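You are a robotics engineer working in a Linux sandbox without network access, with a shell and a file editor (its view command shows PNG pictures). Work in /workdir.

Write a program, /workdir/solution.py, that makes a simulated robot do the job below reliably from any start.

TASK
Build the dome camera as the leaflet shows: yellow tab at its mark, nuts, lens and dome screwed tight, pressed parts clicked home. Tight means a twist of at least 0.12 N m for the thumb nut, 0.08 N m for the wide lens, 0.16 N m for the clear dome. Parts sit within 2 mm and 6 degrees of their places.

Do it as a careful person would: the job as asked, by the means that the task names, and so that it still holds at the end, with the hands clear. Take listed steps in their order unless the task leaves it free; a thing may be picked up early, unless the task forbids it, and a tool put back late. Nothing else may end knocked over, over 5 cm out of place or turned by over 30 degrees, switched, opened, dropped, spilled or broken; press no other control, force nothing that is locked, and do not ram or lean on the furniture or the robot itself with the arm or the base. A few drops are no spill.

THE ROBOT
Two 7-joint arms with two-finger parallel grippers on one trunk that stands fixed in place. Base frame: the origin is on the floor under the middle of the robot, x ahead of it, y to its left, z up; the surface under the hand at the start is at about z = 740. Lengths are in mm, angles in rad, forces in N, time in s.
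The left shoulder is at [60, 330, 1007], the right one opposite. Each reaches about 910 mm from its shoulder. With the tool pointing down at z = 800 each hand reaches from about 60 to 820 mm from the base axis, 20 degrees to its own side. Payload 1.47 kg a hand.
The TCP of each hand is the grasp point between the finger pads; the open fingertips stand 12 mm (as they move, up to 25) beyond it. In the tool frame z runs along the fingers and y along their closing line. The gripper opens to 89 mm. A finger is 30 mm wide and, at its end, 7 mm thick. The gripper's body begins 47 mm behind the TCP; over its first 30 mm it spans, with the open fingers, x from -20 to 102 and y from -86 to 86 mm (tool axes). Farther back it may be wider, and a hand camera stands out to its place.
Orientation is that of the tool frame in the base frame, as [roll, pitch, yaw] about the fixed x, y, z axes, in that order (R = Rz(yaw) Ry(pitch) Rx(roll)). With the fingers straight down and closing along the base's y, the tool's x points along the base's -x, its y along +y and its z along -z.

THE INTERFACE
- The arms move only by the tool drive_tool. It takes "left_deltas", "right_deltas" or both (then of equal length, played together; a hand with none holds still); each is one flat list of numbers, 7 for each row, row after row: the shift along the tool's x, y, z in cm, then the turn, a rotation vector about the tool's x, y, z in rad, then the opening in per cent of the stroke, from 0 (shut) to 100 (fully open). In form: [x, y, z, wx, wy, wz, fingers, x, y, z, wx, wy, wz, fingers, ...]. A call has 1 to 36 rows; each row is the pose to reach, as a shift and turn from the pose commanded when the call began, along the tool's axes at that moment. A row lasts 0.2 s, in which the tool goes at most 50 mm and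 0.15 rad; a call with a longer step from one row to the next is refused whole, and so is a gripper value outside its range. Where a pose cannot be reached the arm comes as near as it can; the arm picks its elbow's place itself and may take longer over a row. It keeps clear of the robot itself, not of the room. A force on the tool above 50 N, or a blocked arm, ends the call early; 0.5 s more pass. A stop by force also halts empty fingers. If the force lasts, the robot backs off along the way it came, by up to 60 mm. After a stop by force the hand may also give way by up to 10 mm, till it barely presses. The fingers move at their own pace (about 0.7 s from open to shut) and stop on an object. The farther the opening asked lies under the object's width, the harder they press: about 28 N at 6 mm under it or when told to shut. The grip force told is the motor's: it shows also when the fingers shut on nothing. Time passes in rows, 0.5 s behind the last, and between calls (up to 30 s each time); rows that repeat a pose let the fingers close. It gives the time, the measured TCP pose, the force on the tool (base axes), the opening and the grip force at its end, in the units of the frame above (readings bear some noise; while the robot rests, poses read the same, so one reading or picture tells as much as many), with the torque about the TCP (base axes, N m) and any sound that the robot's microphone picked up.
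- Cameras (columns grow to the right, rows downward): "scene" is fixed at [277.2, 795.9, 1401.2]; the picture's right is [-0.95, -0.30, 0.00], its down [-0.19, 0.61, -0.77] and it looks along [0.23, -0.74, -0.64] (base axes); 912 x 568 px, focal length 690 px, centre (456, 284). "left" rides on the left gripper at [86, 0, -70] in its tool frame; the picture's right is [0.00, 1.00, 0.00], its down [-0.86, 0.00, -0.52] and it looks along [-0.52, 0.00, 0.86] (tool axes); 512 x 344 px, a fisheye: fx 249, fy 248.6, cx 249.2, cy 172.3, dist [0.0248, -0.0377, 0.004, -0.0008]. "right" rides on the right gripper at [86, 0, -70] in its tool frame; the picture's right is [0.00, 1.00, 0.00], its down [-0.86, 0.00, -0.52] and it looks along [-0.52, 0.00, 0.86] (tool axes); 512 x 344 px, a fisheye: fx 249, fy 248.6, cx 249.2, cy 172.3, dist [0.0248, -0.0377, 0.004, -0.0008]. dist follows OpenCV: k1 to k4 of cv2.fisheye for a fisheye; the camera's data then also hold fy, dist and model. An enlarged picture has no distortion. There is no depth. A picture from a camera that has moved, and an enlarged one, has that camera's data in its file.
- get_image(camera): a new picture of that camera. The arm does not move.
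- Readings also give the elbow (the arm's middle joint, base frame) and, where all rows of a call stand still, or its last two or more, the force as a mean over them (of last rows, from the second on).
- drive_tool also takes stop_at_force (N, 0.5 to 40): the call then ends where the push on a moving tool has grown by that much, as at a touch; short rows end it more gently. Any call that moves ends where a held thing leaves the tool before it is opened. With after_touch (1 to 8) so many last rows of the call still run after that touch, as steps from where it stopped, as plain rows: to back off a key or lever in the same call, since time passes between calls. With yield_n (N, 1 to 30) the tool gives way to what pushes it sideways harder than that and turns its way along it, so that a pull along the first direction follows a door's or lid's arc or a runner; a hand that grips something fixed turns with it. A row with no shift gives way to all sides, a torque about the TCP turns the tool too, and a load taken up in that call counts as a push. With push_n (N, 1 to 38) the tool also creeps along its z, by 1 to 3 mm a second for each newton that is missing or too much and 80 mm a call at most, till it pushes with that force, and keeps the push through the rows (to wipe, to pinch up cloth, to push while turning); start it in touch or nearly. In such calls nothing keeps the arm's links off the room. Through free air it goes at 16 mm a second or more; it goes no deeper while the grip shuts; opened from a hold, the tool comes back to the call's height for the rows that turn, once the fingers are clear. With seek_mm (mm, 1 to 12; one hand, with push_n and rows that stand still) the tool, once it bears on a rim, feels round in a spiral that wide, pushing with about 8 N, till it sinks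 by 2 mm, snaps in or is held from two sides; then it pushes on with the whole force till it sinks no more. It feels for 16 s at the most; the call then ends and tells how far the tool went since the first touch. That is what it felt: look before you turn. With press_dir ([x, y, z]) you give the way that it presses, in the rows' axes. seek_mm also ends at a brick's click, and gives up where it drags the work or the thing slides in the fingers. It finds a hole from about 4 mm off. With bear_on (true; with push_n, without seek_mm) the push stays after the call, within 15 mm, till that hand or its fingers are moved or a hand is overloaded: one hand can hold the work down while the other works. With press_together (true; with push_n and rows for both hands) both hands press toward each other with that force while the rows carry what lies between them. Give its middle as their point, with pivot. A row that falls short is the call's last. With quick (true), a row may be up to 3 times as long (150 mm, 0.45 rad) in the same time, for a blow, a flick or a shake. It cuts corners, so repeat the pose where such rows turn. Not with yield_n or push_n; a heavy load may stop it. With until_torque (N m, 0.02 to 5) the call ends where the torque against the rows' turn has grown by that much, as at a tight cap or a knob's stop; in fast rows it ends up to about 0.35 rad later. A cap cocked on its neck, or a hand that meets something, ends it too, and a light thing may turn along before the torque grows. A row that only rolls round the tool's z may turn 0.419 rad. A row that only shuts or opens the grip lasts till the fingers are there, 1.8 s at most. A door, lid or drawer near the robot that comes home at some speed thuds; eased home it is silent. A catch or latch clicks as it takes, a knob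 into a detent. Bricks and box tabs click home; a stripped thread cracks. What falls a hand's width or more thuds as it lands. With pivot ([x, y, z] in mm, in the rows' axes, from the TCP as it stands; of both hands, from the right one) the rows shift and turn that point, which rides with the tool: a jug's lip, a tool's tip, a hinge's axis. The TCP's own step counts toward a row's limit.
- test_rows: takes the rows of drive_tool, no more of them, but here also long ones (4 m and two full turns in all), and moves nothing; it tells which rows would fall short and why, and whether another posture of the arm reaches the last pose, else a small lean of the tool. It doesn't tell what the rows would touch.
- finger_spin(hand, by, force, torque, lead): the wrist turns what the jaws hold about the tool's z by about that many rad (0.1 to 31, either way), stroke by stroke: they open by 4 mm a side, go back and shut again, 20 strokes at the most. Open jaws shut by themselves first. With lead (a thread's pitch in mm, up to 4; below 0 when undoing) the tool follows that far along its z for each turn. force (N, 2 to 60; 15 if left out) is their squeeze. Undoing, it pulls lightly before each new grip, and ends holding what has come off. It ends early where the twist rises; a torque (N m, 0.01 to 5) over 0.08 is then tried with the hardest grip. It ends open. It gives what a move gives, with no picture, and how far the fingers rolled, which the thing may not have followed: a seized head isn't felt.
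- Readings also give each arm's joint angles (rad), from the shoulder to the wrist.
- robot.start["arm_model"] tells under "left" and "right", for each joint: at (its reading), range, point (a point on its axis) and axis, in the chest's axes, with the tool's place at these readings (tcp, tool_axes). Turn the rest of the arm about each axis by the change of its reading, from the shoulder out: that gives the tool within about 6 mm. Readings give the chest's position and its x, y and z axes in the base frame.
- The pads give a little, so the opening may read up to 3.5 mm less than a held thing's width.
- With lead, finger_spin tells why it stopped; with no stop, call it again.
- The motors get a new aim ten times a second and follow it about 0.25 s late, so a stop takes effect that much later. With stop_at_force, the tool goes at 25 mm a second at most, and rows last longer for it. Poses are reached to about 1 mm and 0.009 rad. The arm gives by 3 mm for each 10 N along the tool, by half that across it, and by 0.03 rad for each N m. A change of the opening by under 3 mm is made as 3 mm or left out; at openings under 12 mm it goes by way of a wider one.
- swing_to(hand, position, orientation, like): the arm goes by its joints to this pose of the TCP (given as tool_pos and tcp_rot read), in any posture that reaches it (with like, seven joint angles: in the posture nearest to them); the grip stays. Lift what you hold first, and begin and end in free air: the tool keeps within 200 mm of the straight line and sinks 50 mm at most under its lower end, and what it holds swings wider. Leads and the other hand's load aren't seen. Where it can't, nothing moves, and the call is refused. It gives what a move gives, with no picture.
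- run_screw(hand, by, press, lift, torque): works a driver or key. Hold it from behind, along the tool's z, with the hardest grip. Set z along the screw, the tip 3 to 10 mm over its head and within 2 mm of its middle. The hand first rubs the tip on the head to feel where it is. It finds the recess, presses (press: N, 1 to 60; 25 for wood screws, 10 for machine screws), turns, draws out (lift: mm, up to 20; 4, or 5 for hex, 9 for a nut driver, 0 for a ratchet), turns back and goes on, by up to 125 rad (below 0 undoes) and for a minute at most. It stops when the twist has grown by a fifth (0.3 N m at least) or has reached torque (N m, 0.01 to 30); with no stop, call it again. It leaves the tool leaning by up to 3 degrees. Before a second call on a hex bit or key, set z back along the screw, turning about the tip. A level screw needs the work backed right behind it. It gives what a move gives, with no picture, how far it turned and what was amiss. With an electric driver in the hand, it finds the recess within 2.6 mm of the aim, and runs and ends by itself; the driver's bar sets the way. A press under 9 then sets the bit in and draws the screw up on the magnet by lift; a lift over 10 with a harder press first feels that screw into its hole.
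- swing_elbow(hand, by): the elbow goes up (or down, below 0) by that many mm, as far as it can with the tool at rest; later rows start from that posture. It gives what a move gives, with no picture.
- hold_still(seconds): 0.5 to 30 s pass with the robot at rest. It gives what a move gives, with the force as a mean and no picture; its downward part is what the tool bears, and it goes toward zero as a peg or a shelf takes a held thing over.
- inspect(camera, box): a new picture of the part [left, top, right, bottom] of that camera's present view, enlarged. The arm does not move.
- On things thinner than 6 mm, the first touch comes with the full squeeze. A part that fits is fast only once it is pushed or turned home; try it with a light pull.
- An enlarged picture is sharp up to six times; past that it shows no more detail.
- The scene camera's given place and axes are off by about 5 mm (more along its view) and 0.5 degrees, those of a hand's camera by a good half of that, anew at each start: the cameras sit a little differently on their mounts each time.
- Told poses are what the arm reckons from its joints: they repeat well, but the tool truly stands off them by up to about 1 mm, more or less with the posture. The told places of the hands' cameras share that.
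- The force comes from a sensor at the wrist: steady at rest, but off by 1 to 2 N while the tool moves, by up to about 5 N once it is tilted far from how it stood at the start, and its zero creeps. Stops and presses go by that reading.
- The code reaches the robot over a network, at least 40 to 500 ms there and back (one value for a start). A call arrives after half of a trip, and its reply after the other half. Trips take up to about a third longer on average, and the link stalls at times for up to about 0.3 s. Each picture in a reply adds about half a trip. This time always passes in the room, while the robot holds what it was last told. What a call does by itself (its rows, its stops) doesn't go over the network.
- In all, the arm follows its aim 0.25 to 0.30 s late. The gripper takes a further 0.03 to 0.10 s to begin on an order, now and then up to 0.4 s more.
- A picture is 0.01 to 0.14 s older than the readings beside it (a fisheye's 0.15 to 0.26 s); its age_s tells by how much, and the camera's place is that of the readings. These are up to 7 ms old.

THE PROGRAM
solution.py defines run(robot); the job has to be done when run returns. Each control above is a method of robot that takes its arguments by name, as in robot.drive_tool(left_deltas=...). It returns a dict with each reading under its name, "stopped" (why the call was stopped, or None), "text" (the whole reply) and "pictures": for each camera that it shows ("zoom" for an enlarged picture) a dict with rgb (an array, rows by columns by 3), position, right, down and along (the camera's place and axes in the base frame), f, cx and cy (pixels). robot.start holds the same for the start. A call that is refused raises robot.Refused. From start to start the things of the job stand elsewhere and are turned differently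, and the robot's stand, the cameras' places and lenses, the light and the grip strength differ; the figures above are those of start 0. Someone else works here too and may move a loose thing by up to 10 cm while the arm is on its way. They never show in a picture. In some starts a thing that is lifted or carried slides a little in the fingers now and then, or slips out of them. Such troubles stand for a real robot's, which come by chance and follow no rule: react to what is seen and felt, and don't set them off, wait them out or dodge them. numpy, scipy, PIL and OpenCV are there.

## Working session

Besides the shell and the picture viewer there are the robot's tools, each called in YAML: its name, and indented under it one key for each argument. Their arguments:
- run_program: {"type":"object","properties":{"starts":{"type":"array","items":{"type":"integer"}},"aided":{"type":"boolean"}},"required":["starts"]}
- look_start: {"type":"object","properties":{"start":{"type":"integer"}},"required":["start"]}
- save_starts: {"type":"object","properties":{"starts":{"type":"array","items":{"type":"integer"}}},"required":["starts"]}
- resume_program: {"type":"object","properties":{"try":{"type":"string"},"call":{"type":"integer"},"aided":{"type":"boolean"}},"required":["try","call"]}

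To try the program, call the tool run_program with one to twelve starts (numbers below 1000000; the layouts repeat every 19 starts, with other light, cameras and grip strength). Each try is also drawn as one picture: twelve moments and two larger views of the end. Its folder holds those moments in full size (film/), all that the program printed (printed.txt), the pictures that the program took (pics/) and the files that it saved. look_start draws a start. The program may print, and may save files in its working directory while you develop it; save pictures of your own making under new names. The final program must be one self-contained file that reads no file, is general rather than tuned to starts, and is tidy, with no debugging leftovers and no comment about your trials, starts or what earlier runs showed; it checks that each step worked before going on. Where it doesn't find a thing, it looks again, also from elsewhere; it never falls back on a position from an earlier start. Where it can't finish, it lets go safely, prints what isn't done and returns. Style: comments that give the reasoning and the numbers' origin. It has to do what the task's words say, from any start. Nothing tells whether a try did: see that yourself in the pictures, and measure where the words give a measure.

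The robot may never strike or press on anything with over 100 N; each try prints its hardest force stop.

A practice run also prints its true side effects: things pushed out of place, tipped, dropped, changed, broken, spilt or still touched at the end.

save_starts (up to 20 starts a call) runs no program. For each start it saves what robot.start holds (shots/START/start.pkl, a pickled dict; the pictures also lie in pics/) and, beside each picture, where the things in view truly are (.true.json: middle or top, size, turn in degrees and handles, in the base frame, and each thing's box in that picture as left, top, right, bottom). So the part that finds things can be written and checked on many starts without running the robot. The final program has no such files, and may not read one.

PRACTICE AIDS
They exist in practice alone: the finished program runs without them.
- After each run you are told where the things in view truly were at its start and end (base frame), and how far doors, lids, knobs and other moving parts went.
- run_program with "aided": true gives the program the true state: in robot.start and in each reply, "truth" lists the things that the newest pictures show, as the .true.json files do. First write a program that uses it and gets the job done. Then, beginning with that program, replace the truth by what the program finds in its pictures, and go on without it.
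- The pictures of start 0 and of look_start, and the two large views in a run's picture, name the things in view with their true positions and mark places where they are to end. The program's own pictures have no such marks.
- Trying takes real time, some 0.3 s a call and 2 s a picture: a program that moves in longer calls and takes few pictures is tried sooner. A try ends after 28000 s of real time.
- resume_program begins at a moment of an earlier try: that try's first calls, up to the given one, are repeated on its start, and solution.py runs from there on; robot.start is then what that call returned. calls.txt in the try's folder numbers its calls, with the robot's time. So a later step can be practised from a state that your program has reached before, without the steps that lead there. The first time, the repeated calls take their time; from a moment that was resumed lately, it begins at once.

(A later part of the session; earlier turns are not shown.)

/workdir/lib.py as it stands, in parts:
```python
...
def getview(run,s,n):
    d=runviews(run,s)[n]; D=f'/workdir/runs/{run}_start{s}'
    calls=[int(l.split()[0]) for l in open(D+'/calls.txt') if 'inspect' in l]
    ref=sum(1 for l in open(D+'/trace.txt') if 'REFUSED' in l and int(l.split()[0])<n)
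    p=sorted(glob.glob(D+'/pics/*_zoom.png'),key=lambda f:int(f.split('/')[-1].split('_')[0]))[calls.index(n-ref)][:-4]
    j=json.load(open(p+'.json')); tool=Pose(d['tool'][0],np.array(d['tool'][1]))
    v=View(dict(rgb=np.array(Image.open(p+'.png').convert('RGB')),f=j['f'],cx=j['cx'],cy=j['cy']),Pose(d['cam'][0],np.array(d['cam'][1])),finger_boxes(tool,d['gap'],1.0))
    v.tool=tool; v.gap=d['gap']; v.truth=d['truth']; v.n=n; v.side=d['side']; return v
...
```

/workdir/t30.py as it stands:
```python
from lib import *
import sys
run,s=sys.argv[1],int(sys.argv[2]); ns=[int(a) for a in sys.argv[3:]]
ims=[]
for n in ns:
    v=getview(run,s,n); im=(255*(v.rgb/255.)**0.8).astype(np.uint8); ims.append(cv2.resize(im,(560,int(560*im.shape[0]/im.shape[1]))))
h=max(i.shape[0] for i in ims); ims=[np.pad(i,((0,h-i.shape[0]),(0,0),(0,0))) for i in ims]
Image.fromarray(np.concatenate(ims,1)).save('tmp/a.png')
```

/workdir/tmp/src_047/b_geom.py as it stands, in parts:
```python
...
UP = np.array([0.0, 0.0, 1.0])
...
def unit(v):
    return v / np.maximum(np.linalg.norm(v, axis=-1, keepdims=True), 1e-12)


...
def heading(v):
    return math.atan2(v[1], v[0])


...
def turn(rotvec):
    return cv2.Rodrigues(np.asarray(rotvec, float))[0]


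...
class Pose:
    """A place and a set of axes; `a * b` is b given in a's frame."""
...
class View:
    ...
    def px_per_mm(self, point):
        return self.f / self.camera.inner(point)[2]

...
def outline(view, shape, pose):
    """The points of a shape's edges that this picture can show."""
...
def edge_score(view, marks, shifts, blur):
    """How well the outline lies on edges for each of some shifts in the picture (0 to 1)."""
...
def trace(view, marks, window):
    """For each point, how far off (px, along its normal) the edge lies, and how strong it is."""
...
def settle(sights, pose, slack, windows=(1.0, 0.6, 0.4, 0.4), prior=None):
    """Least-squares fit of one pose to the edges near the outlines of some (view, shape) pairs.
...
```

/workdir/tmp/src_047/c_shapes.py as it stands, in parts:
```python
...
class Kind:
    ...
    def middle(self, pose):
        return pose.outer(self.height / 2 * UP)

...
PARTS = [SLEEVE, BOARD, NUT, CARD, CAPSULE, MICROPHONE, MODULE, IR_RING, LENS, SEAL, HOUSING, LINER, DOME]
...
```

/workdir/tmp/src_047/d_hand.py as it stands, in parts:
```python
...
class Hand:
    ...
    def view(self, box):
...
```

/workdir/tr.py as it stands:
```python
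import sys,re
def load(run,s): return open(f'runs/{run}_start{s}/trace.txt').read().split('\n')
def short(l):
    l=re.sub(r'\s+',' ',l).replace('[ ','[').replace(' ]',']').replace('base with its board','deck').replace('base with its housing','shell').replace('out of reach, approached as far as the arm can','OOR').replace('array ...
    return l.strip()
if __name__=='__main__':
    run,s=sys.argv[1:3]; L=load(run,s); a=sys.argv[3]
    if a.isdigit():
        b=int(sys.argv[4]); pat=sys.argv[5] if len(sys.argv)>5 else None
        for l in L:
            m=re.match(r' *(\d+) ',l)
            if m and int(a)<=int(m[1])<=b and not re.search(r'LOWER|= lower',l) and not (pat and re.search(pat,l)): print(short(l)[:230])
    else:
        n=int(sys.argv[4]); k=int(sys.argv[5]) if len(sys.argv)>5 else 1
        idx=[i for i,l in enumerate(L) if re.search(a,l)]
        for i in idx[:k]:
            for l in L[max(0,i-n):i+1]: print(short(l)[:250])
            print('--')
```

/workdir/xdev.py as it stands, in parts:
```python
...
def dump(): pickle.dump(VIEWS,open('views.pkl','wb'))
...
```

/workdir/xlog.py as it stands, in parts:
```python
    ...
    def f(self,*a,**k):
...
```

```bash
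cd /workdir && cat e20.py && grep -H "HUNT" runs/04[4-7]*/trace.txt | sed 's/  */ /g; s/runs.//; s/.trace.txt//; s/levels//; s/axis \[[^]]*\]//' | cut -c1-200 | head -100
```

```text
def rim_place(b,kind,rng,side):
    bench=b.bench; best=[]
    for tray in bench.trays:
        for _ in range(300):
            ax=rng.integers(2); sg=rng.choice([-1,1]); p=np.zeros(3); p[1-ax]=rng.uniform(tray.low[1-ax]+40,tray.high[1-ax]-40); p[ax]=sg*(tray.high[ax]-5+side)
            p=tray.pose.outer(p); p[2]=750
            room=min([apart(p,t.pose.at)-t.kind.radius for t in bench.loose]+[apart(p,bench.work.at)-56])-kind.radius
            reach=min(apart(p,h.shoulder) for h in b.hands)
            best.append((min(room,30)-max(0,reach-560)-max(0,330-reach)-max(0,p[0]-620)+rng.random(),*p))
    return np.array(max(best)[1:])
def drop(b,kind,how,rng):
    bench=b.bench; thing=b.bench.spare(kind)[0]; kind=thing.kind; tilt=0
    free=bench.free_spots(thing,b.hands)
    if how=='free': at=free[rng.integers(40)]; tilt=-1.1; z=at[2]+24
    elif how=='wall': at=rim_place(b,kind,rng,-(5+kind.radius+2)); tilt=-1.1; z=778
    elif how=='rim': at=rim_place(b,kind,rng,rng.choice([-1,1])*(5+0.55*kind.radius)); z=764
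    else:
        r=dict(edge=56+0.2*kind.radius,top=30)[how]; a=rng.uniform(0,7)
        if how=='top': a=bench.work.yaw+rng.choice([-1.57,0.9,2.2]) if bench.stage is BASE else bench.work.yaw+rng.choice([-0.1,3.2,1.0])
        at=bench.work.at+r*level(a); z=bench.work.at[2]+(28 if bench.stage is BASE else 40)
    goals=[Pose.upright((*at[:2],z+30),y) for y in TURNS]
    plan=bench.plan(thing,goals,b.hands,[g for g in GRIPS[kind] if g.held.lean<0.1] or GRIPS[kind]); hand=plan.hand
    b.pick(plan); w=hand.load.width
    if tilt:
        yaw=hand.azimuth(at)+math.pi; b.move_over(hand,Pose(at,tool_axes(yaw)))
        axes=tool_axes(yaw,tilt); tool=Pose(np.array([*at[:2],z])-25*axes[:,2],axes); hand.go(tool.shifted(50*UP)); hand.lower(tool,5)
    else:
        tool=plan.goal.at_height(z)*hand.load.held.inverse(); b.move_over(hand,tool); hand.lower(tool,5)
    b.let_go(hand,w); log('DROP',kind.name,how,at)
    bench.loose.append(Thing(kind,Pose((*at[:2],748)),1))
    return at+(*rng.uniform(-12,12,2),0)
PLANS=[
 (0,[(NUT,'free'),(CAPSULE,'wall'),(IR_RING,'rim'),(BOARD,'rim')]),
 (0,[(MICROPHONE,'free'),(SLEEVE,'top'),(LENS,'rim'),(HOUSING,'rim')]),
 (0,[(CAPSULE,'free'),(MICROPHONE,'wall'),(SEAL,'rim'),(LINER,'edge')]),
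 (0,[(MODULE,'free'),(SLEEVE,'wall'),(DOME,'rim'),(CARD,'rim'),(BOARD,'edge')]),
 (4,[(CAPSULE,'top'),(IR_RING,'edge'),(LINER,'rim')]),
 (4,[(MICROPHONE,'top'),(LENS,'edge'),(MODULE,'rim')]),
]
def run(robot):
    b=Builder(robot); s=int(os.getcwd().split('start')[1]); rng=np.random.default_rng(s); n,todo=PLANS[s%6]
    try:
        b.survey(SLEEVE); b.place_base()
        for step in STEPS[:n]: b.do(step,0)
        at={}
        for kind,how in todo:
            try: at[kind]=drop(b,kind,how,rng)
            except Trouble as e: log('TROUBLE drop',e); b.withdraw()
        b.survey(CARD)
        for kind in at:
            b.bench.drops=[at[kind]]
            try: b.recover(next(st for st in STEPS if st.kind is kind))
            except Trouble as e: log('TROUBLE rec',e); b.withdraw()
            log('RESULT',kind.name,sum(t.kind.part is kind for t in b.bench.loose))
    except Exception as e: log(traceback.format_exc()); print('CRASH',repr(e))
    log('END')
044_start24: 229 511.7 HUNT thumb nut [223, 225, 227, 229]  [748] at [504. 175.27 753.75]  lean 0 sup 0.64 true-fit [-1. 0.73 0.25] tilt 0 cpu 3
044_start24: 238 537.0 HUNT thumb nut [232, 234, 236, 238]  [748] at [425.18 152.49 753.75]  lean 0 sup 0.60 true-fit [-1.18 0.51 0.25] tilt 0 cpu 4
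044_start24: 247 563.5 HUNT thumb nut [241, 243, 245, 247]  [748] at [404.81 91.56 756. ]  lean 86 sup 0.60 true-fit [-0.81 0.44 -1. ] tilt 90 cpu 5
044_start24: 272 631.8 HUNT thumb nut [265, 268, 270, 272]  [740] at [ 497.83 -120.87 745.75]  lean 0 sup 0.67 true-fit [ 0.17 -0.13 0.25] tilt 0 cpu 4
044_start24: 281 663.1 HUNT drying capsule [275, 277, 279, 281]  [748] at [ 560.62 -401.64 755.24]  lean 88 sup 0.66 true-fit [-26.62 70.64 -0.24] tilt 90 cpu 3
044_start24: 305 722.5 HUNT infrared ring [292, 297, 301, 305]  [740] at [604.48 226.85 758.13]  lean 32 sup 0.68 true-fit [ 0.52 0.15 -0.13] tilt 33 cpu 5
044_start24: 326 774.3 HUNT infrared ring [320, 322, 324, 326]  [748] at [389.72 199.82 755.5 ]  lean 0 sup 0.89 true-fit [ 0.28 0.18 -0.5 ] tilt 0 cpu 7
044_start24: 336 808.9 HUNT board [329, 331, 333, 336]  [748] at [329.34 113.04 768.58]  lean 7 sup 0.95 true-fit [-0.34 -0.04 0.42] tilt 7 cpu 4
044_start24: 357 868.7 HUNT board [351, 353, 355, 357]  [748] at [370.37 110.09 762.8 ]  lean 0 sup 0.94 true-fit [-0.37 -0.09 0.2 ] tilt 0 cpu 3
044_start25: 175 420.8 HUNT microphone [169, 171, 173, 175]  [740] at [655.98 18.56 748.1 ]  lean 67 sup 0.37 true-fit [-92.98 19.44 -2.1 ] tilt 90 cpu 3
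044_start25: 190 457.3 HUNT microphone [181, 183, 188, 190]  [740] at [563.22 38.13 746.15]  lean 88 sup 0.66 true-fit [-0.22 -0.13 -0.15] tilt 90 cpu 9
044_start25: 217 524.8 HUNT microphone [208, 210, 215, 217]  [740] at [570.44 0.77 746.28]  lean 87 sup 0.79 true-fit [-0.44 0.23 -0.28] tilt 90 cpu 4
044_start25: 247 608.8 HUNT microphone [238, 240, 242, 247]  [740] at [487.59 28.26 746.75]  lean 0 sup 0.72 true-fit [-0.59 -0.26 0.25] tilt 0 cpu 4
044_start25: 263 648.9 HUNT spacer sleeve [251, 256, 258, 263]  [740] at [670.88 -24.18 745.25]  lean 0 sup 0.86 true-fit [ 0.12 0.18 -0.25] tilt 0 cpu 3
044_start25: 276 684.9 HUNT spacer sleeve [267, 269, 274, 276]  [740] at [663.22 18.82 745.25]  lean 0 sup 0.82 true-fit [-0.22 0.18 -0.25] tilt 0 cpu 3
044_start25: 291 721.4 HUNT spacer sleeve [282, 284, 289, 291]  [740] at [560.51 54.71 748.18]  lean 39 sup 0.26 true-fit [102.49 -35.71 -3.18] tilt 0 cpu 3
044_start25: 307 759.2 HUNT spacer sleeve [298, 300, 305, 307]  [740, 744] at [526.62 -77.39 746.5 ]  lean 90 sup 0.68 true-fit [-0.62 0.39 3.5 ] tilt 90 cpu 16
044_start25: 328 826.5 HUNT wide lens [321, 324, 326, 328]  [748] at [ 540.67 -196.24 759.67]  lean 22 sup 0.86 true-fit [-0.67 0.24 0.33] tilt 23 cpu 4
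044_start25: 351 891.5 HUNT wide lens [342, 344, 346, 351]  [740] at [578.41 -0.48 746.5 ]  lean 0 sup 0.91 true-fit [-0.41 -0.52 -0.5 ] tilt 0 cpu 4
044_start26: 218 510.0 HUNT drying capsule [209, 211, 213, 218]  [740] at [427.44 -14.49 747.05]  lean 90 sup 0.69 true-fit [ 0.56 0.49 -0.05] tilt 90 cpu 3
044_start26: 243 575.2 HUNT drying capsule [237, 239, 241, 243]  [740] at [416.65 23.34 746.5 ]  lean 0 sup 0.93 true-fit [-0.65 -0.34 0.5 ] tilt 0 cpu 3
044_start26: 256 611.2 HUNT microphone [250, 252, 254, 256]  [748] at [ 458.94 -306.75 756.14]  lean 66 sup 0.31 true-fit [ 78.06 459.75 -2.14] tilt 90 cpu 4
044_start26: 269 644.0 HUNT microphone [260, 262, 264, 269]  [740, 748] at [536.87 153.43 754.13]  lean 88 sup 0.70 true-fit [ 0.13 -0.43 -0.13] tilt 90 cpu 21
044_start26: 293 714.4 HUNT microphone [284, 286, 288, 293]  [740] at [519.85 100.96 746.11]  lean 88 sup 0.67 true-fit [ 0.15 0.04 -0.11] tilt 90 cpu 4
044_start26: 318 782.2 HUNT microphone [312, 314, 316, 318]  [740] at [396.68 -53.12 746.75]  lean 0 sup 0.72 true-fit [0.32 0.12 0.25] tilt 0 cpu 3
044_start26: 328 815.5 HUNT dome liner [322, 324, 326, 328]  [740] at [ 464.44 -674.57 767.95]  lean 50 sup 0.25 true-fit [112.56 654.57 -8.95] tilt 18 cpu 3
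044_start26: 343 846.9 HUNT dome liner [331, 336, 338, 343]  [740, 744] at [577.11 -20.35 759.23]  lean 17 sup 0.74 true-fit [-0.11 0.35 -0.23] tilt 18 cpu 19
044_start26: 362 912.9 HUNT dome liner [356, 358, 360, 362]  [740] at [389.82 80.53 752. ]  lean 0 sup 0.73 true-fit [-0.82 -0.53 0. ] tilt 0 cpu 4
044_start27: 228 588.2 HUNT night module [222, 224, 226, 228]  [740] at [435.41 144.14 750. ]  lean 0 sup 0.51 true-fit [-0.41 -0.14 0. ] tilt 0 cpu 3
044_start27: 241 628.1 HUNT clear dome [232, 234, 239, 241]  [740] at [ 552.73 -349.83 772.73]  lean 23 sup 0.94 None cpu 3
044_start27: 263 691.0 HUNT clear dome [254, 256, 258, 263]  [748] at [540.26 -89.83 771. ]  lean 0 sup 0.96 None cpu 5
044_start27: 279 738.2 HUNT radio card [267, 272, 274, 279]  [740] at [578.18 482.24 747. ]  lean 0 sup 0.35 true-fit [-1.18 1.76 4. ] tilt 90 cpu 2
044_start27: 294 774.4 HUNT radio card [285, 287, 292, 294]  [748, 740] at [578.09 483.63 747. ]  lean 0 sup 0.33 true-fit [-1.09 0.37 4. ] tilt 90 cpu 14
044_start27: 309 823.1 HUNT radio card flat [300, 302, 307, 309]  [740] at [660.05 85.65 743.3 ]  lean 0 sup 0.38 true-fit [-83.05 398.35 7.7 ] tilt 90 cpu 3
044_start27: 325 863.0 HUNT radio card [316, 318, 320, 325]  [748, 740] at [ 743.88 -235.5 755. ]  lean 0 sup 0.39 true-fit [-166.88 719.5 -4. ] tilt 90 cpu 6
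044_start27: 340 905.0 HUNT radio card [331, 333, 338, 340]  [740] at [ 554.62 -654.56 747. ]  lean 0 sup 0.37 true-fit [ 22.38 1138.56 4. ] tilt 90 cpu 3
044_start27: 355 942.2 HUNT radio card flat [346, 348, 353, 355]  [740] at [ 484.81 -641.74 743.3 ]  lean 0 sup 0.36 true-fit [ 92.19 1125.74 7.7 ] tilt 90 cpu 3
044_start27: 369 982.9 HUNT board [360, 362, 364, 369]  [740, 744] at [634.15 71.07 769.94]  lean 20 sup 0.95 true-fit [-0.15 -0.07 0.06] tilt 20 cpu 23
044_start27: 397 1069.4 HUNT board [390, 392, 394, 397]  [740] at [420.22 -40.6 763.59]  lean 11 sup 0.89 true-fit [-0.22 -0.4 0.41] tilt 11 cpu 4
044_start27: 421 1135.4 HUNT board [414, 416, 418, 421]  [740] at [420.11 -40.76 763.54]  lean 11 sup 0.88 true-fit [-0.11 -0.24 0.46] tilt 11 cpu 4
044_start27: 447 1198.6 HUNT board [438, 440, 445, 447]  [740, 744] at [616.27 48.7 786.07]  lean 41 sup 0.25 true-fit [-196.27 -88.7 -22.07] tilt 11 cpu 29
044_start27: 463 1259.5 HUNT board [454, 456, 458, 463]  [748, 740] at [ 708. -253.25 790.08]  lean 40 sup 0.33 true-fit [-288. 213.25 -26.08] tilt 11 cpu 29
044_start27: 477 1318.1 HUNT board [468, 470, 475, 477]  [748, 740] at [584.72 511.18 793.96]  lean 50 sup 0.18 true-fit [-164.72 -551.18 -29.96] tilt 11 cpu 31
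044_start27: 490 1376.5 HUNT board [481, 483, 485, 490]  [740] at [ 522.93 -633.71 782.28]  lean 41 sup 0.35 true-fit [-102.93 593.71 -18.28] tilt 11 cpu 14
044_start28: 261 579.2 HUNT drying capsule [255, 257, 259, 261]  [740, 757] at [467.15 -82.87 763.69]  lean 89 sup 0.64 true-fit [-0.15 -0.13 0.31] tilt 90 cpu 19
044_start28: 278 634.8 HUNT drying capsule [272, 274, 276, 278]  [740] at [ 410.29 -109.27 747.06]  lean 89 sup 0.72 true-fit [-0.29 0.27 -0.06] tilt 90 cpu 4
044_start28: 305 704.3 HUNT drying capsule [299, 301, 303, 305]  [748] at [485.74 121.56 754.5 ]  lean 0 sup 0.85 true-fit [ 0.26 -0.56 0.5 ] tilt 180 cpu 4
044_start28: 321 744.0 HUNT infrared ring [312, 314, 319, 321]  [740, 757] at [563.47 -71.51 757.88]  lean 31 sup 0.67 true-fit [-0.47 -0.49 0.12] tilt 31 cpu 34
044_start28: 343 824.1 HUNT infrared ring [334, 336, 338, 343]  [748] at [529.58 49.88 755.5 ]  lean 0 sup 0.86 true-fit [ 0.42 0.12 -0.5 ] tilt 0 cpu 6
044_start29: 269 553.8 HUNT microphone [260, 262, 267, 269]  [740, 757] at [542.2 48.71 763.31]  lean 0 sup 0.60 true-fit [-0.2 1.29 0.69] tilt 0 cpu 20
044_start29: 299 630.3 HUNT microphone [290, 292, 294, 299]  [740] at [496.96 101.88 746.75]  lean 0 sup 0.61 true-fit [0.04 1.12 0.25] tilt 0 cpu 4
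044_start29: 314 666.6 HUNT wide lens [305, 307, 312, 314]  [740] at [607.92 95.94 746.5 ]  lean 0 sup 0.47 true-fit [ 1.08 1.06 -0.5 ] tilt 180 cpu 4
044_start29: 329 698.3 HUNT wide lens [320, 322, 327, 329]  [740, 757] at [558.3 49.62 753.31]  lean 31 sup 0.29 true-fit [50.7 47.38 -7.31] tilt 180 cpu 24
044_start29: 338 742.5 HUNT wide lens [332, 334, 336, 338]  [740] at [437.86 160.37 754.43]  lean 39 sup 0.27 true-fit [171.14 -63.37 -8.43] tilt 180 cpu 7
044_start29: 351 776.0 HUNT wide lens [342, 344, 346, 351]  [740] at [ 540.12 -718.54 749.76]  lean 13 sup 0.51 true-fit [ 68.88 815.54 -3.76] tilt 180 cpu 7
044_start29: 368 822.2 HUNT night module [362, 364, 366, 368]  [740] at [438.72 160.22 752.69]  lean 89 sup 0.57 true-fit [ 0.28 0.78 -0.69] tilt 90 cpu 3
044_start29: 391 882.8 HUNT night module [384, 386, 388, 391]  [740] at [415.93 -44.52 750. ]  lean 0 sup 0.50 true-fit [-0.93 -0.48 0. ] tilt 0 cpu 3
044_start29: 401 908.3 HUNT night module [395, 397, 399, 401]  [740, 748] at [457.92 184.29 755.64]  lean 64 sup 0.33 true-fit [ -42.92 -229.29 -5.64] tilt 0 cpu 18
044_start29: 410 944.2 HUNT night module [404, 406, 408, 410]  [740] at [428.49 177. 753.21]  lean 86 sup 0.27 true-fit [ -13.49 -222. -3.21] tilt 0 cpu 4
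044_start29: 425 976.4 HUNT night module [416, 418, 423, 425]  [740] at [609.07 96.21 754.97]  lean 31 sup 0.43 true-fit [-194.07 -141.21 -4.97] tilt 0 cpu 4
044_start29: 438 1007.4 HUNT night module [432, 434, 436, 438]  [740] at [ 385.8 -695.77 753.22]  lean 17 sup 0.53 true-fit [ 29.2 650.77 -3.22] tilt 0 cpu 3
044_start30: 151 360.4 HUNT thumb nut [145, 147, 149, 151]  [748] at [429.34 372.49 753.75]  lean 0 sup 0.65 true-fit [-1.34 -0.49 0.25] tilt 0 cpu 4
044_start30: 166 396.0 HUNT thumb nut [157, 159, 161, 166]  [740] at [519.52 174.58 745.75]  lean 0 sup 0.67 true-fit [-0.52 0.42 0.25] tilt 0 cpu 4
044_start30: 176 425.1 HUNT thumb nut [169, 171, 174, 176]  [740] at [349.31 174.93 747.74]  lean 89 sup 0.63 true-fit [-1.31 0.07 -0.74] tilt 90 cpu 4
044_start30: 198 480.4 HUNT infrared ring [186, 191, 193, 198]  [740] at [585.54 172.46 758.18]  lean 32 sup 0.68 true-fit [-0.54 0.54 -0.18] tilt 32 cpu 5
044_start30: 219 534.0 HUNT infrared ring [213, 215, 217, 219]  [740] at [399.64 70.36 747.5 ]  lean 0 sup 0.85 true-fit [-0.64 0.64 -0.5 ] tilt 0 cpu 7
044_start30: 234 577.3 HUNT board [227, 229, 231, 234]  [748] at [414.62 -37.47 769.47]  lean 8 sup 0.64 true-fit [ 0.38 -0.53 2.53] tilt 0 cpu 4
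044_start30: 256 643.1 HUNT board [249, 252, 254, 256]  [748] at [439.78 -79.71 762.8 ]  lean 0 sup 0.96 true-fit [ 0.22 -0.29 0.2 ] tilt 0 cpu 4
044_start31: 204 448.7 HUNT microphone [198, 200, 202, 204]  [740] at [504.52 79.27 746.75]  lean 0 sup 0.63 true-fit [ 1.48 -0.27 0.25] tilt 0 cpu 3
044_start31: 221 490.7 HUNT spacer sleeve [214, 216, 219, 221]  [740] at [468.52 -1.25 745.25]  lean 0 sup 0.77 true-fit [ 0.48 0.25 -0.25] tilt 0 cpu 3
044_start31: 234 521.3 HUNT spacer sleeve [225, 227, 232, 234]  [748] at [597.65 312.73 753.25]  lean 0 sup 0.78 true-fit [ 0.35 -0.73 -0.25] tilt 0 cpu 3
044_start31: 247 549.8 HUNT spacer sleeve [238, 240, 245, 247]  [740, 743] at [621.07 1.07 745.25]  lean 0 sup 0.77 true-fit [-0.07 -0.07 3.75] tilt 0 cpu 21
044_start31: 262 604.3 HUNT wide lens [253, 255, 260, 262]  [748] at [ 586.56 -195.25 759.93]  lean 23 sup 0.83 true-fit [0.44 0.25 0.07] tilt 24 cpu 4
044_start31: 283 655.2 HUNT wide lens [277, 279, 281, 283]  [740] at [470.08 -60.24 746.5 ]  lean 0 sup 0.92 true-fit [-0.08 0.24 -0.5 ] tilt 0 cpu 5
044_start31: 292 687.8 HUNT housing [286, 288, 290, 292]  [740, 748] at [ 474.11 -307.02 770.82]  lean 11 sup 0.53 None cpu 19
044_start31: 314 752.3 HUNT housing [307, 310, 312, 314]  [740] at [470.35 48.01 765.84]  lean 6 sup 0.99 None cpu 4
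044_start31: 332 793.2 HUNT housing [326, 328, 330, 332]  [740] at [470.17 50.4 760.5 ]  lean 0 sup 0.99 None cpu 3
044_start32: 215 468.8 HUNT drying capsule [206, 208, 213, 215]  [740] at [509.59 30.21 749.55]  lean 48 sup 0.86 true-fit [ 0.41 -0.21 -0.55] tilt 49 cpu 3
044_start32: 245 541.5 HUNT drying capsule [236, 238, 240, 245]  [740] at [510.13 30.15 746.5 ]  lean 0 sup 0.94 true-fit [ 0.87 -0.15 0.5 ] tilt 0 cpu 5
044_start32: 256 572.5 HUNT microphone [250, 252, 254, 256]  [748, 740] at [ 448.99 -157.28 747.08]  lean 79 sup 0.54 true-fit [ 51.01 289.28 6.92] tilt 90 cpu 5
044_start32: 273 617.0 HUNT light seal [267, 269, 271, 273]  [748] at [ 471.15 -176.07 758.03]  lean 17 sup 0.98 true-fit [ 0.85 0.07 -0.03] tilt 17 cpu 4
044_start32: 293 667.4 HUNT light seal [286, 288, 291, 293]  [740] at [449.53 -99.7 745. ]  lean 0 sup 1.00 true-fit [ 0.47 -0.3 0. ] tilt 0 cpu 6
044_start32: 308 706.6 HUNT dome liner [299, 301, 306, 308]  [740, 743] at [ 594.17 -117.94 757.55]  lean 13 sup 0.58 true-fit [-0.17 0.94 0.45] tilt 16 cpu 19
044_start32: 326 766.2 HUNT dome liner [320, 322, 324, 326]  [740] at [449.76 -17.84 752. ]  lean 0 sup 0.80 true-fit [ 0.24 -0.16 0. ] tilt 0 cpu 4
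044_start33: 220 554.6 HUNT night module [214, 216, 218, 220]  [740] at [389.56 38.53 750. ]  lean 0 sup 0.54 true-fit [ 0.44 -0.53 0. ] tilt 0 cpu 3
044_start33: 233 593.7 HUNT clear dome [224, 226, 228, 233]  [740] at [ 567.04 -431.23 772.2 ]  lean 21 sup 0.92 None cpu 4
044_start33: 257 655.7 HUNT clear dome [248, 250, 255, 257]  [740] at [499.35 -60.71 763. ]  lean 0 sup 0.96 None cpu 5
044_start33: 270 697.6 HUNT radio card flat [264, 266, 268, 270]  [740] at [394.03 257.1 743.3 ]  lean 0 sup 0.76 true-fit [-0.03 -0.1 -0.3 ] tilt 90 cpu 2
044_start33: 285 736.8 HUNT board [276, 278, 283, 285]  [740, 744] at [593.19 61.85 769.14]  lean 19 sup 0.75 true-fit [ 1.81 0.15 -0.14] tilt 18 cpu 23
044_start33: 307 819.7 HUNT board [301, 303, 305, 307]  [740] at [400.29 -51.13 754.8 ]  lean 0 sup 0.90 true-fit [ 0.71 -0.87 0.2 ] tilt 0 cpu 5
044_start34: 283 611.4 HUNT drying capsule [274, 276, 281, 283]  [740, 756] at [621.1 -43.67 748.46]  lean 19 sup 0.87 true-fit [ 0.9 -0.33 0.54] tilt 160 cpu 5
044_start34: 306 665.5 HUNT drying capsule [299, 301, 304, 306]  [740] at [469.59 -19.58 746.5 ]  lean 0 sup 0.92 true-fit [ 0.41 -0.42 0.5 ] tilt 180 cpu 4
044_start34: 319 701.5 HUNT infrared ring [312, 314, 317, 319]  [740, 756] at [499.94 -66.38 757.65]  lean 30 sup 0.72 true-fit [ 1.06 -0.62 0.35] tilt 30 cpu 34
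044_start34: 340 776.2 HUNT infrared ring [334, 336, 338, 340]  [740] at [410.32 -49.82 747.5 ]  lean 0 sup 0.78 true-fit [ 0.68 -0.18 -0.5 ] tilt 0 cpu 7
044_start34: 350 811.7 HUNT dome liner [344, 346, 348, 350]  [740] at [ 471.98 -522.29 762.2 ]  lean 25 sup 0.64 true-fit [ 0.02 0.29 -1.2 ] tilt 27 cpu 4
044_start34: 369 860.8 HUNT dome liner [363, 365, 367, 369]  [740] at [348.98 -99.7 752. ]  lean 0 sup 0.67 true-fit [ 1.02 -0.3 0. ] tilt 0 cpu 4
046_start68: 719 1545.3 HUNT night module [712, 714, 717, 719]  [748] at [526.59 284.72 758. ]  lean 0 sup 0.59 None cpu 3
046_start70: 196 476.7 HUNT board [190, 192, 194, 196]  [748] at [505.93 282.03 762.8 ]  lean 0 sup 0.92 None cpu 4
046_start71: 218 454.1 HUNT board [206, 211, 213, 218]  [748] at [619. 308.19 762.8 ]  lean 0 sup 0.94 None cpu 3
046_start72: 201 414.0 HUNT board [195, 197, 199, 201]  [748] at [552.72 192.37 768.78]  lean 7 sup 0.91 None cpu 3
```

```bash
cd /workdir && cat > t59.py <<'EOF'
from lib import *
import re
K={k.name:k for k in PARTS}
def match(view,shape,pose):
    blur=max(1.0,round(0.6*view.px_per_mm(pose.at))/2)
    return edge_score(view,outline(view,shape,pose),np.zeros((1,2)),blur)[0]
rows=[]
for d in sorted(glob.glob('runs/04[4-7]_start*/trace.txt')):
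    run,s=d.split('/')[1].split('_start'); s=int(s)
    for l in open(d):
        m=re.search(r'HUNT ([a-z ]+?) +(flat)? ?\[([\d, ]+)\].* at \[(.*?)\] axis \[(.*?)\] lean (\d+) sup ([\d.]+) (?:true-fit \[(.*?)\])?',l)
        if not m or 'card' in m[1]: continue
        kind=K[m[1]]; mid=np.array(m[4].split(),float); ax=unit(np.array(m[5].split(),float))
        A=turn(heading(ax)*UP)@turn((0,math.acos(ax[2]),0)); pose=Pose(mid-kind.height/2*ax,A); shape=kind.round_shape
        try: views=[getview(run,s,int(n)) for n in m[3].split(',')]
        except Exception as e: print('skip',run,s); continue
        pose=settle([(v,shape) for v in views],pose,(3,3,3,0.2,0.2,0.2),(1.4,1,0.8)).pose
        fits=[settle([(v,shape)],pose,(1,1,1,1e-3,1e-3,1e-3)) for v in views]
        sup=np.mean([f.support for f in fits]); con=np.mean([match(v,shape,f.pose) for v,f in zip(views,fits)])
        err=np.array(m[8].split(),float) if m[8] else None
        ok=None if err is None else np.linalg.norm(err[:2])<3
        rows.append((kind.name,ok,int(m[6]),float(m[7]),sup,con,run,s,views[0].n,None if err is None else err[2]+mid[2]-kind.middle(pose)[2]))
pickle.dump(rows,open('tmp/hunts.pkl','wb'))
for k in K:
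    for ok in (True,False,None):
        r=sorted([x for x in rows if x[0]==k and (x[1] is None if ok is None else x[1]==ok)],key=lambda x:x[5])
        if r: print(k,ok,' '.join('%.2f/%.2f'%(x[4],x[5]) for x in r))
print('z err',np.round(sorted(x[9] for x in rows if x[1]),1))
EOF
time python3 t59.py
```

```text
spacer sleeve True 0.67/0.54 0.77/0.75 0.79/0.77 0.83/0.82 0.85/0.83 0.77/0.84
spacer sleeve False 0.25/0.07
spacer sleeve None 0.45/0.30 0.52/0.30 0.34/0.30 0.51/0.30 0.48/0.35 0.67/0.66 0.83/0.72 0.80/0.76 0.91/0.78 0.81/0.81 0.81/0.81 0.82/0.81 0.84/0.82 0.82/0.82 0.85/0.83 0.85/0.84 0.81/0.84 0.88/0.85
board True 0.67/0.48 0.71/0.66 0.90/0.70 0.94/0.71 0.88/0.71 0.91/0.71 0.96/0.72 0.95/0.75 0.94/0.79
board False 0.17/0.11 0.25/0.20 0.37/0.24 0.33/0.28
board None 0.93/0.75 0.88/0.76 0.97/0.78 0.94/0.80 0.92/0.81
thumb nut True 0.62/0.44 0.59/0.44 0.66/0.57 0.62/0.58 0.60/0.59 0.68/0.59 0.64/0.60
thumb nut None 0.66/0.60 0.61/0.61 0.60/0.62 0.63/0.62 0.72/0.67
drying capsule True 0.65/0.61 0.69/0.63 0.84/0.63 0.71/0.64 0.81/0.71 0.94/0.73 0.92/0.73 0.84/0.76 0.93/0.77
drying capsule False 0.64/0.41
microphone True 0.68/0.54 0.66/0.55 0.75/0.55 0.60/0.59 0.70/0.60 0.74/0.64 0.62/0.64 0.69/0.65 0.68/0.65
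microphone False 0.33/0.24 0.35/0.24 0.52/0.32
microphone None 0.69/0.72
night module True 0.50/0.44 0.48/0.47 0.61/0.54 0.54/0.54
night module False 0.29/0.21 0.32/0.24 0.41/0.32 0.46/0.48
night module None 0.54/0.58 0.62/0.60 0.57/0.62
infrared ring True 0.70/0.54 0.66/0.55 0.73/0.55 0.67/0.57 0.78/0.60 0.84/0.62 0.89/0.65 0.86/0.66
infrared ring None 0.35/0.20 0.84/0.66
wide lens True 0.47/0.47 0.90/0.66 0.91/0.66 0.86/0.66 0.83/0.66
wide lens False 0.27/0.24 0.26/0.28 0.49/0.43
light seal True 0.99/0.70 0.98/0.75
housing None 0.95/0.85 0.99/0.88 0.99/0.89
dome liner True 0.67/0.53 0.74/0.56 0.71/0.58 0.76/0.60 0.72/0.60 0.78/0.60
dome liner False 0.24/0.18
clear dome None 0.96/0.76 0.92/0.78 0.95/0.78 0.96/0.80
z err [-1.1 -0.4 -0.4 -0.4 -0.3 -0.3 -0.2 -0.1 -0.1 -0.  -0.   0.   0.   0.1  0.2  0.2  0.3  0.3  0.3  0.3  0.4  0.5  0.5  0.5  0.5  0.6  0.7  0.7  0.7  0.8  0.8  0.8  0.8
  0.8  0.8  0.9  0.9  0.9  0.9  0.9  0.9  0.9  0.9  1.   1.   1.   1.1  1.1  1.1  1.1  1.1  1.2  1.2  1.3  1.3  1.4  1.4  1.4  1.5  1.5  1.5  1.5  1.9  2.   2.3]
real	0m27.098s
user	0m23.645s
sys	0m1.517s
```

```bash
cd /workdir && python3 t30.py 047 90 409 411 419 && python3 tr.py 047 86 "each other" 22 | cut -c1-190; python3 tr.py 047 81 "finds no hold" 16 | cut -c1-190
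```

```text
207 458.1 . L 9 [585.7 45.2 789.3] y2.82 l0.01 w0.46 s0.29 g15.2/28 [0.8 0.4 0.1] until=0.06
208 460.8 . L 9 [576.4 56.5 789.6] y-1.27 l0.01 w2.41 s0.05 g21.2/0 [0.5 0.2 -0.2]
209 463.3 . L 9 [586.7 49.9 789.2] y-2.92 l0.01 w0.92 s0.22 g14.5/28 [0.5 0. 0.1] until=0.06 STOP row 8: torque
210 463.3 FIT deck view 210 [551.8 21.84 739.7] yaw -45.4 lean 0.000 sup 0.65 n 166 moved [0.17 0.52 -0.75] 0.1
211 466.3 . L 8 [575.8 56. 788.6] y-1.26 l0.01 w2.42 s0.06 g21.6/0 [0.4 0.2 -0.2]
212 467.9 . L 9 [575.4 55.8 788.4] y-1.33 l0.00 w2.36 s0.06 g14.5/28 [0. -0.8 0.] until=0.06 STOP row 4: torque
213 467.9 FIT deck view 213 [550.09 21.53 739.49] yaw -45.6 lean 0.001 sup 0.84 n 247 moved [-1.71 -0.31 -0.21] -0.2
213 467.9 TIGHTEN left thumb nut@[0. 37.5 16.7]
214 470.4 . L 5 [581.7 56.7 788.8] y-2.02 l0.00 w1.72 s0.12 g21.6/0 [0.3 0.2 0.1]
214 470.4 twist 0.018
215 471.6 . L 1 [581.7 56.7 788.9] y-2.02 l0.00 w1.72 s0.12 g14.7/28 [0.3 0.2 0.]
215 471.6 HOLD_DOWN right 0.774
216 478.1 . R 26 [379.7 -379.7 980.1] y2.34 l0.52 w0.05 s-0.60 g0.0/21 [-0.8 -0.1 0.1]
217 481.5 . R 13 [491.6 -35.9 853.9] y2.35 l0.51 w1.17 s-0.22 g0.0/21 [-0.7 0.1 0.3]
218 483.1 . SWING right [0.05 0.17 0.55 2.45 0.2 0.03 1.17] -> [0.65 0.15 0.02 2.41 0.67 0.08 0.8] want [0.64 0.16 0.03 2.41 0.69 0.08 0.78] [0.7 -0.1 0.6]
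219 484.9 . R 5 [516.8 -10.1 796.4] y2.34 l0.53 w0.58 s-0.83 g0.0/21 [-0.8 0.2 0.1]
220 486.2 . R 3 [519.9 -7.8 790.5] y2.34 l0.51 w0.61 s-0.80 g0.0/21 [-0.9 0.2 0.2] stop_=6
220 486.2 LOWER [520.25 -7.66 780.39] y-45.6 1.200 8.000 [0. 0. 1.]
221 488.6 . R 10 [520.5 -6.9 785.4] y2.35 l0.52 w0.58 s-0.83 g0.0/20 [-0.9 0.1 1.2] stop_=4 STOP row 9: force
221 488.6 = lower 5.010
222 490.6 . R 6 [521.1 -6.1 784.7] y2.35 l0.53 w0.56 s-0.84 g0.0/21 [-5. -2.2 11.1] push_=12 bear_=True
223 492.1 . L 5 [582.2 56.8 788.9] y-2.08 l0.01 w1.67 s0.13 g14.5/28 [0.5 1. 0.5] STOP row 5 (right hand): the force on the tool passed its limit at 50 N (the readings are from after the sto
223 492.1 TROUBLE tighten the hands are in each other's way
--
1028 1981.4 . R 7 [453.4 -39.2 805.1] y2.04 l0.00 w1.73 s-0.01 g65.2/0 [-0.8 -2.9 1.5]
1028 1981.4 twist 0.081
1029 1983.0 . R 1 [453.5 -37.9 807.4] y2.04 l0.01 w1.73 s-0.01 g54.8/27 [-2.4 -1.7 5.]
1029 1983.0 HOLD_DOWN left -1.445
1030 1987.0 . L 14 [379.5 380.2 979.] y-3.02 l0.79 w-0.51 s-0.47 g0.0/16 [0.7 -0.3 0.1]
1031 1988.0 . L 2 [379.1 380.1 989.] y-3.02 l0.79 w-0.48 s-0.45 g0.0/17 [0.6 -0.6 -0.1]
1032 1989.9 . SWING left [0.28 -0.44 -0.82 2.41 0.43 1.34 -0.48] -> [-0.6 -0.28 -0.04 2.38 0.66 1.51 -0.71] want [-0.63 -0.27 -0.01 2.39 0.67 1.49 -0.73] [0.1 -0.3 -0.1]
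1033 1991.0 . L 2 [379.2 379.8 979.6] y-3.03 l0.79 w-0.73 s-0.69 g0.0/17 [0.8 -0.4 0.4]
1034 1994.1 . L 12 [435.5 84.1 853.5] y-3.01 l0.79 w-0.66 s-1.37 g0.0/16 [0.6 -0.7 0.3]
1035 1995.5 . SWING left [-0.1 0.03 0.47 2.51 1.36 0.68 -0.66] -> [-0.1 0.03 0.47 2.51 1.36 0.68 -0.66] want [0.36 0.03 0. 2.51 1.37 0.7 -0.66] [0. 0. 0.]
1036 1997.2 . L 5 [441.3 33.6 808.4] y-3.01 l0.79 w-0.80 s-1.58 g0.0/17 [-0.5 3. 3.4]
1037 1998.4 . L 3 [441.9 34. 807.3] y-3.02 l0.79 w-0.80 s-1.58 g0.0/18 [0.3 0.7 1.2] stop_=6 STOP row 3: force
1037 1998.4 LOWER [441.93 27.14 792.04] y7.2 1.200 8.000 [0. 0. 1.]
1038 2000.1 . L 15 [442.1 33.8 804.3] y-3.01 l0.79 w-0.81 s-1.59 g0.0/17 [0. 1.4 -1.1] stop_=4 STOP row 5: force
1039 2001.5 . L 13 [442.4 33.3 804.6] y-3.02 l0.79 w-0.81 s-1.59 g0.0/17 [-0.1 1.2 -0.5] stop_=6 STOP row 4: force
1039 2001.5 = lower 12.555
1039 2001.5 TROUBLE hold_down the holding hand finds no hold
--
```

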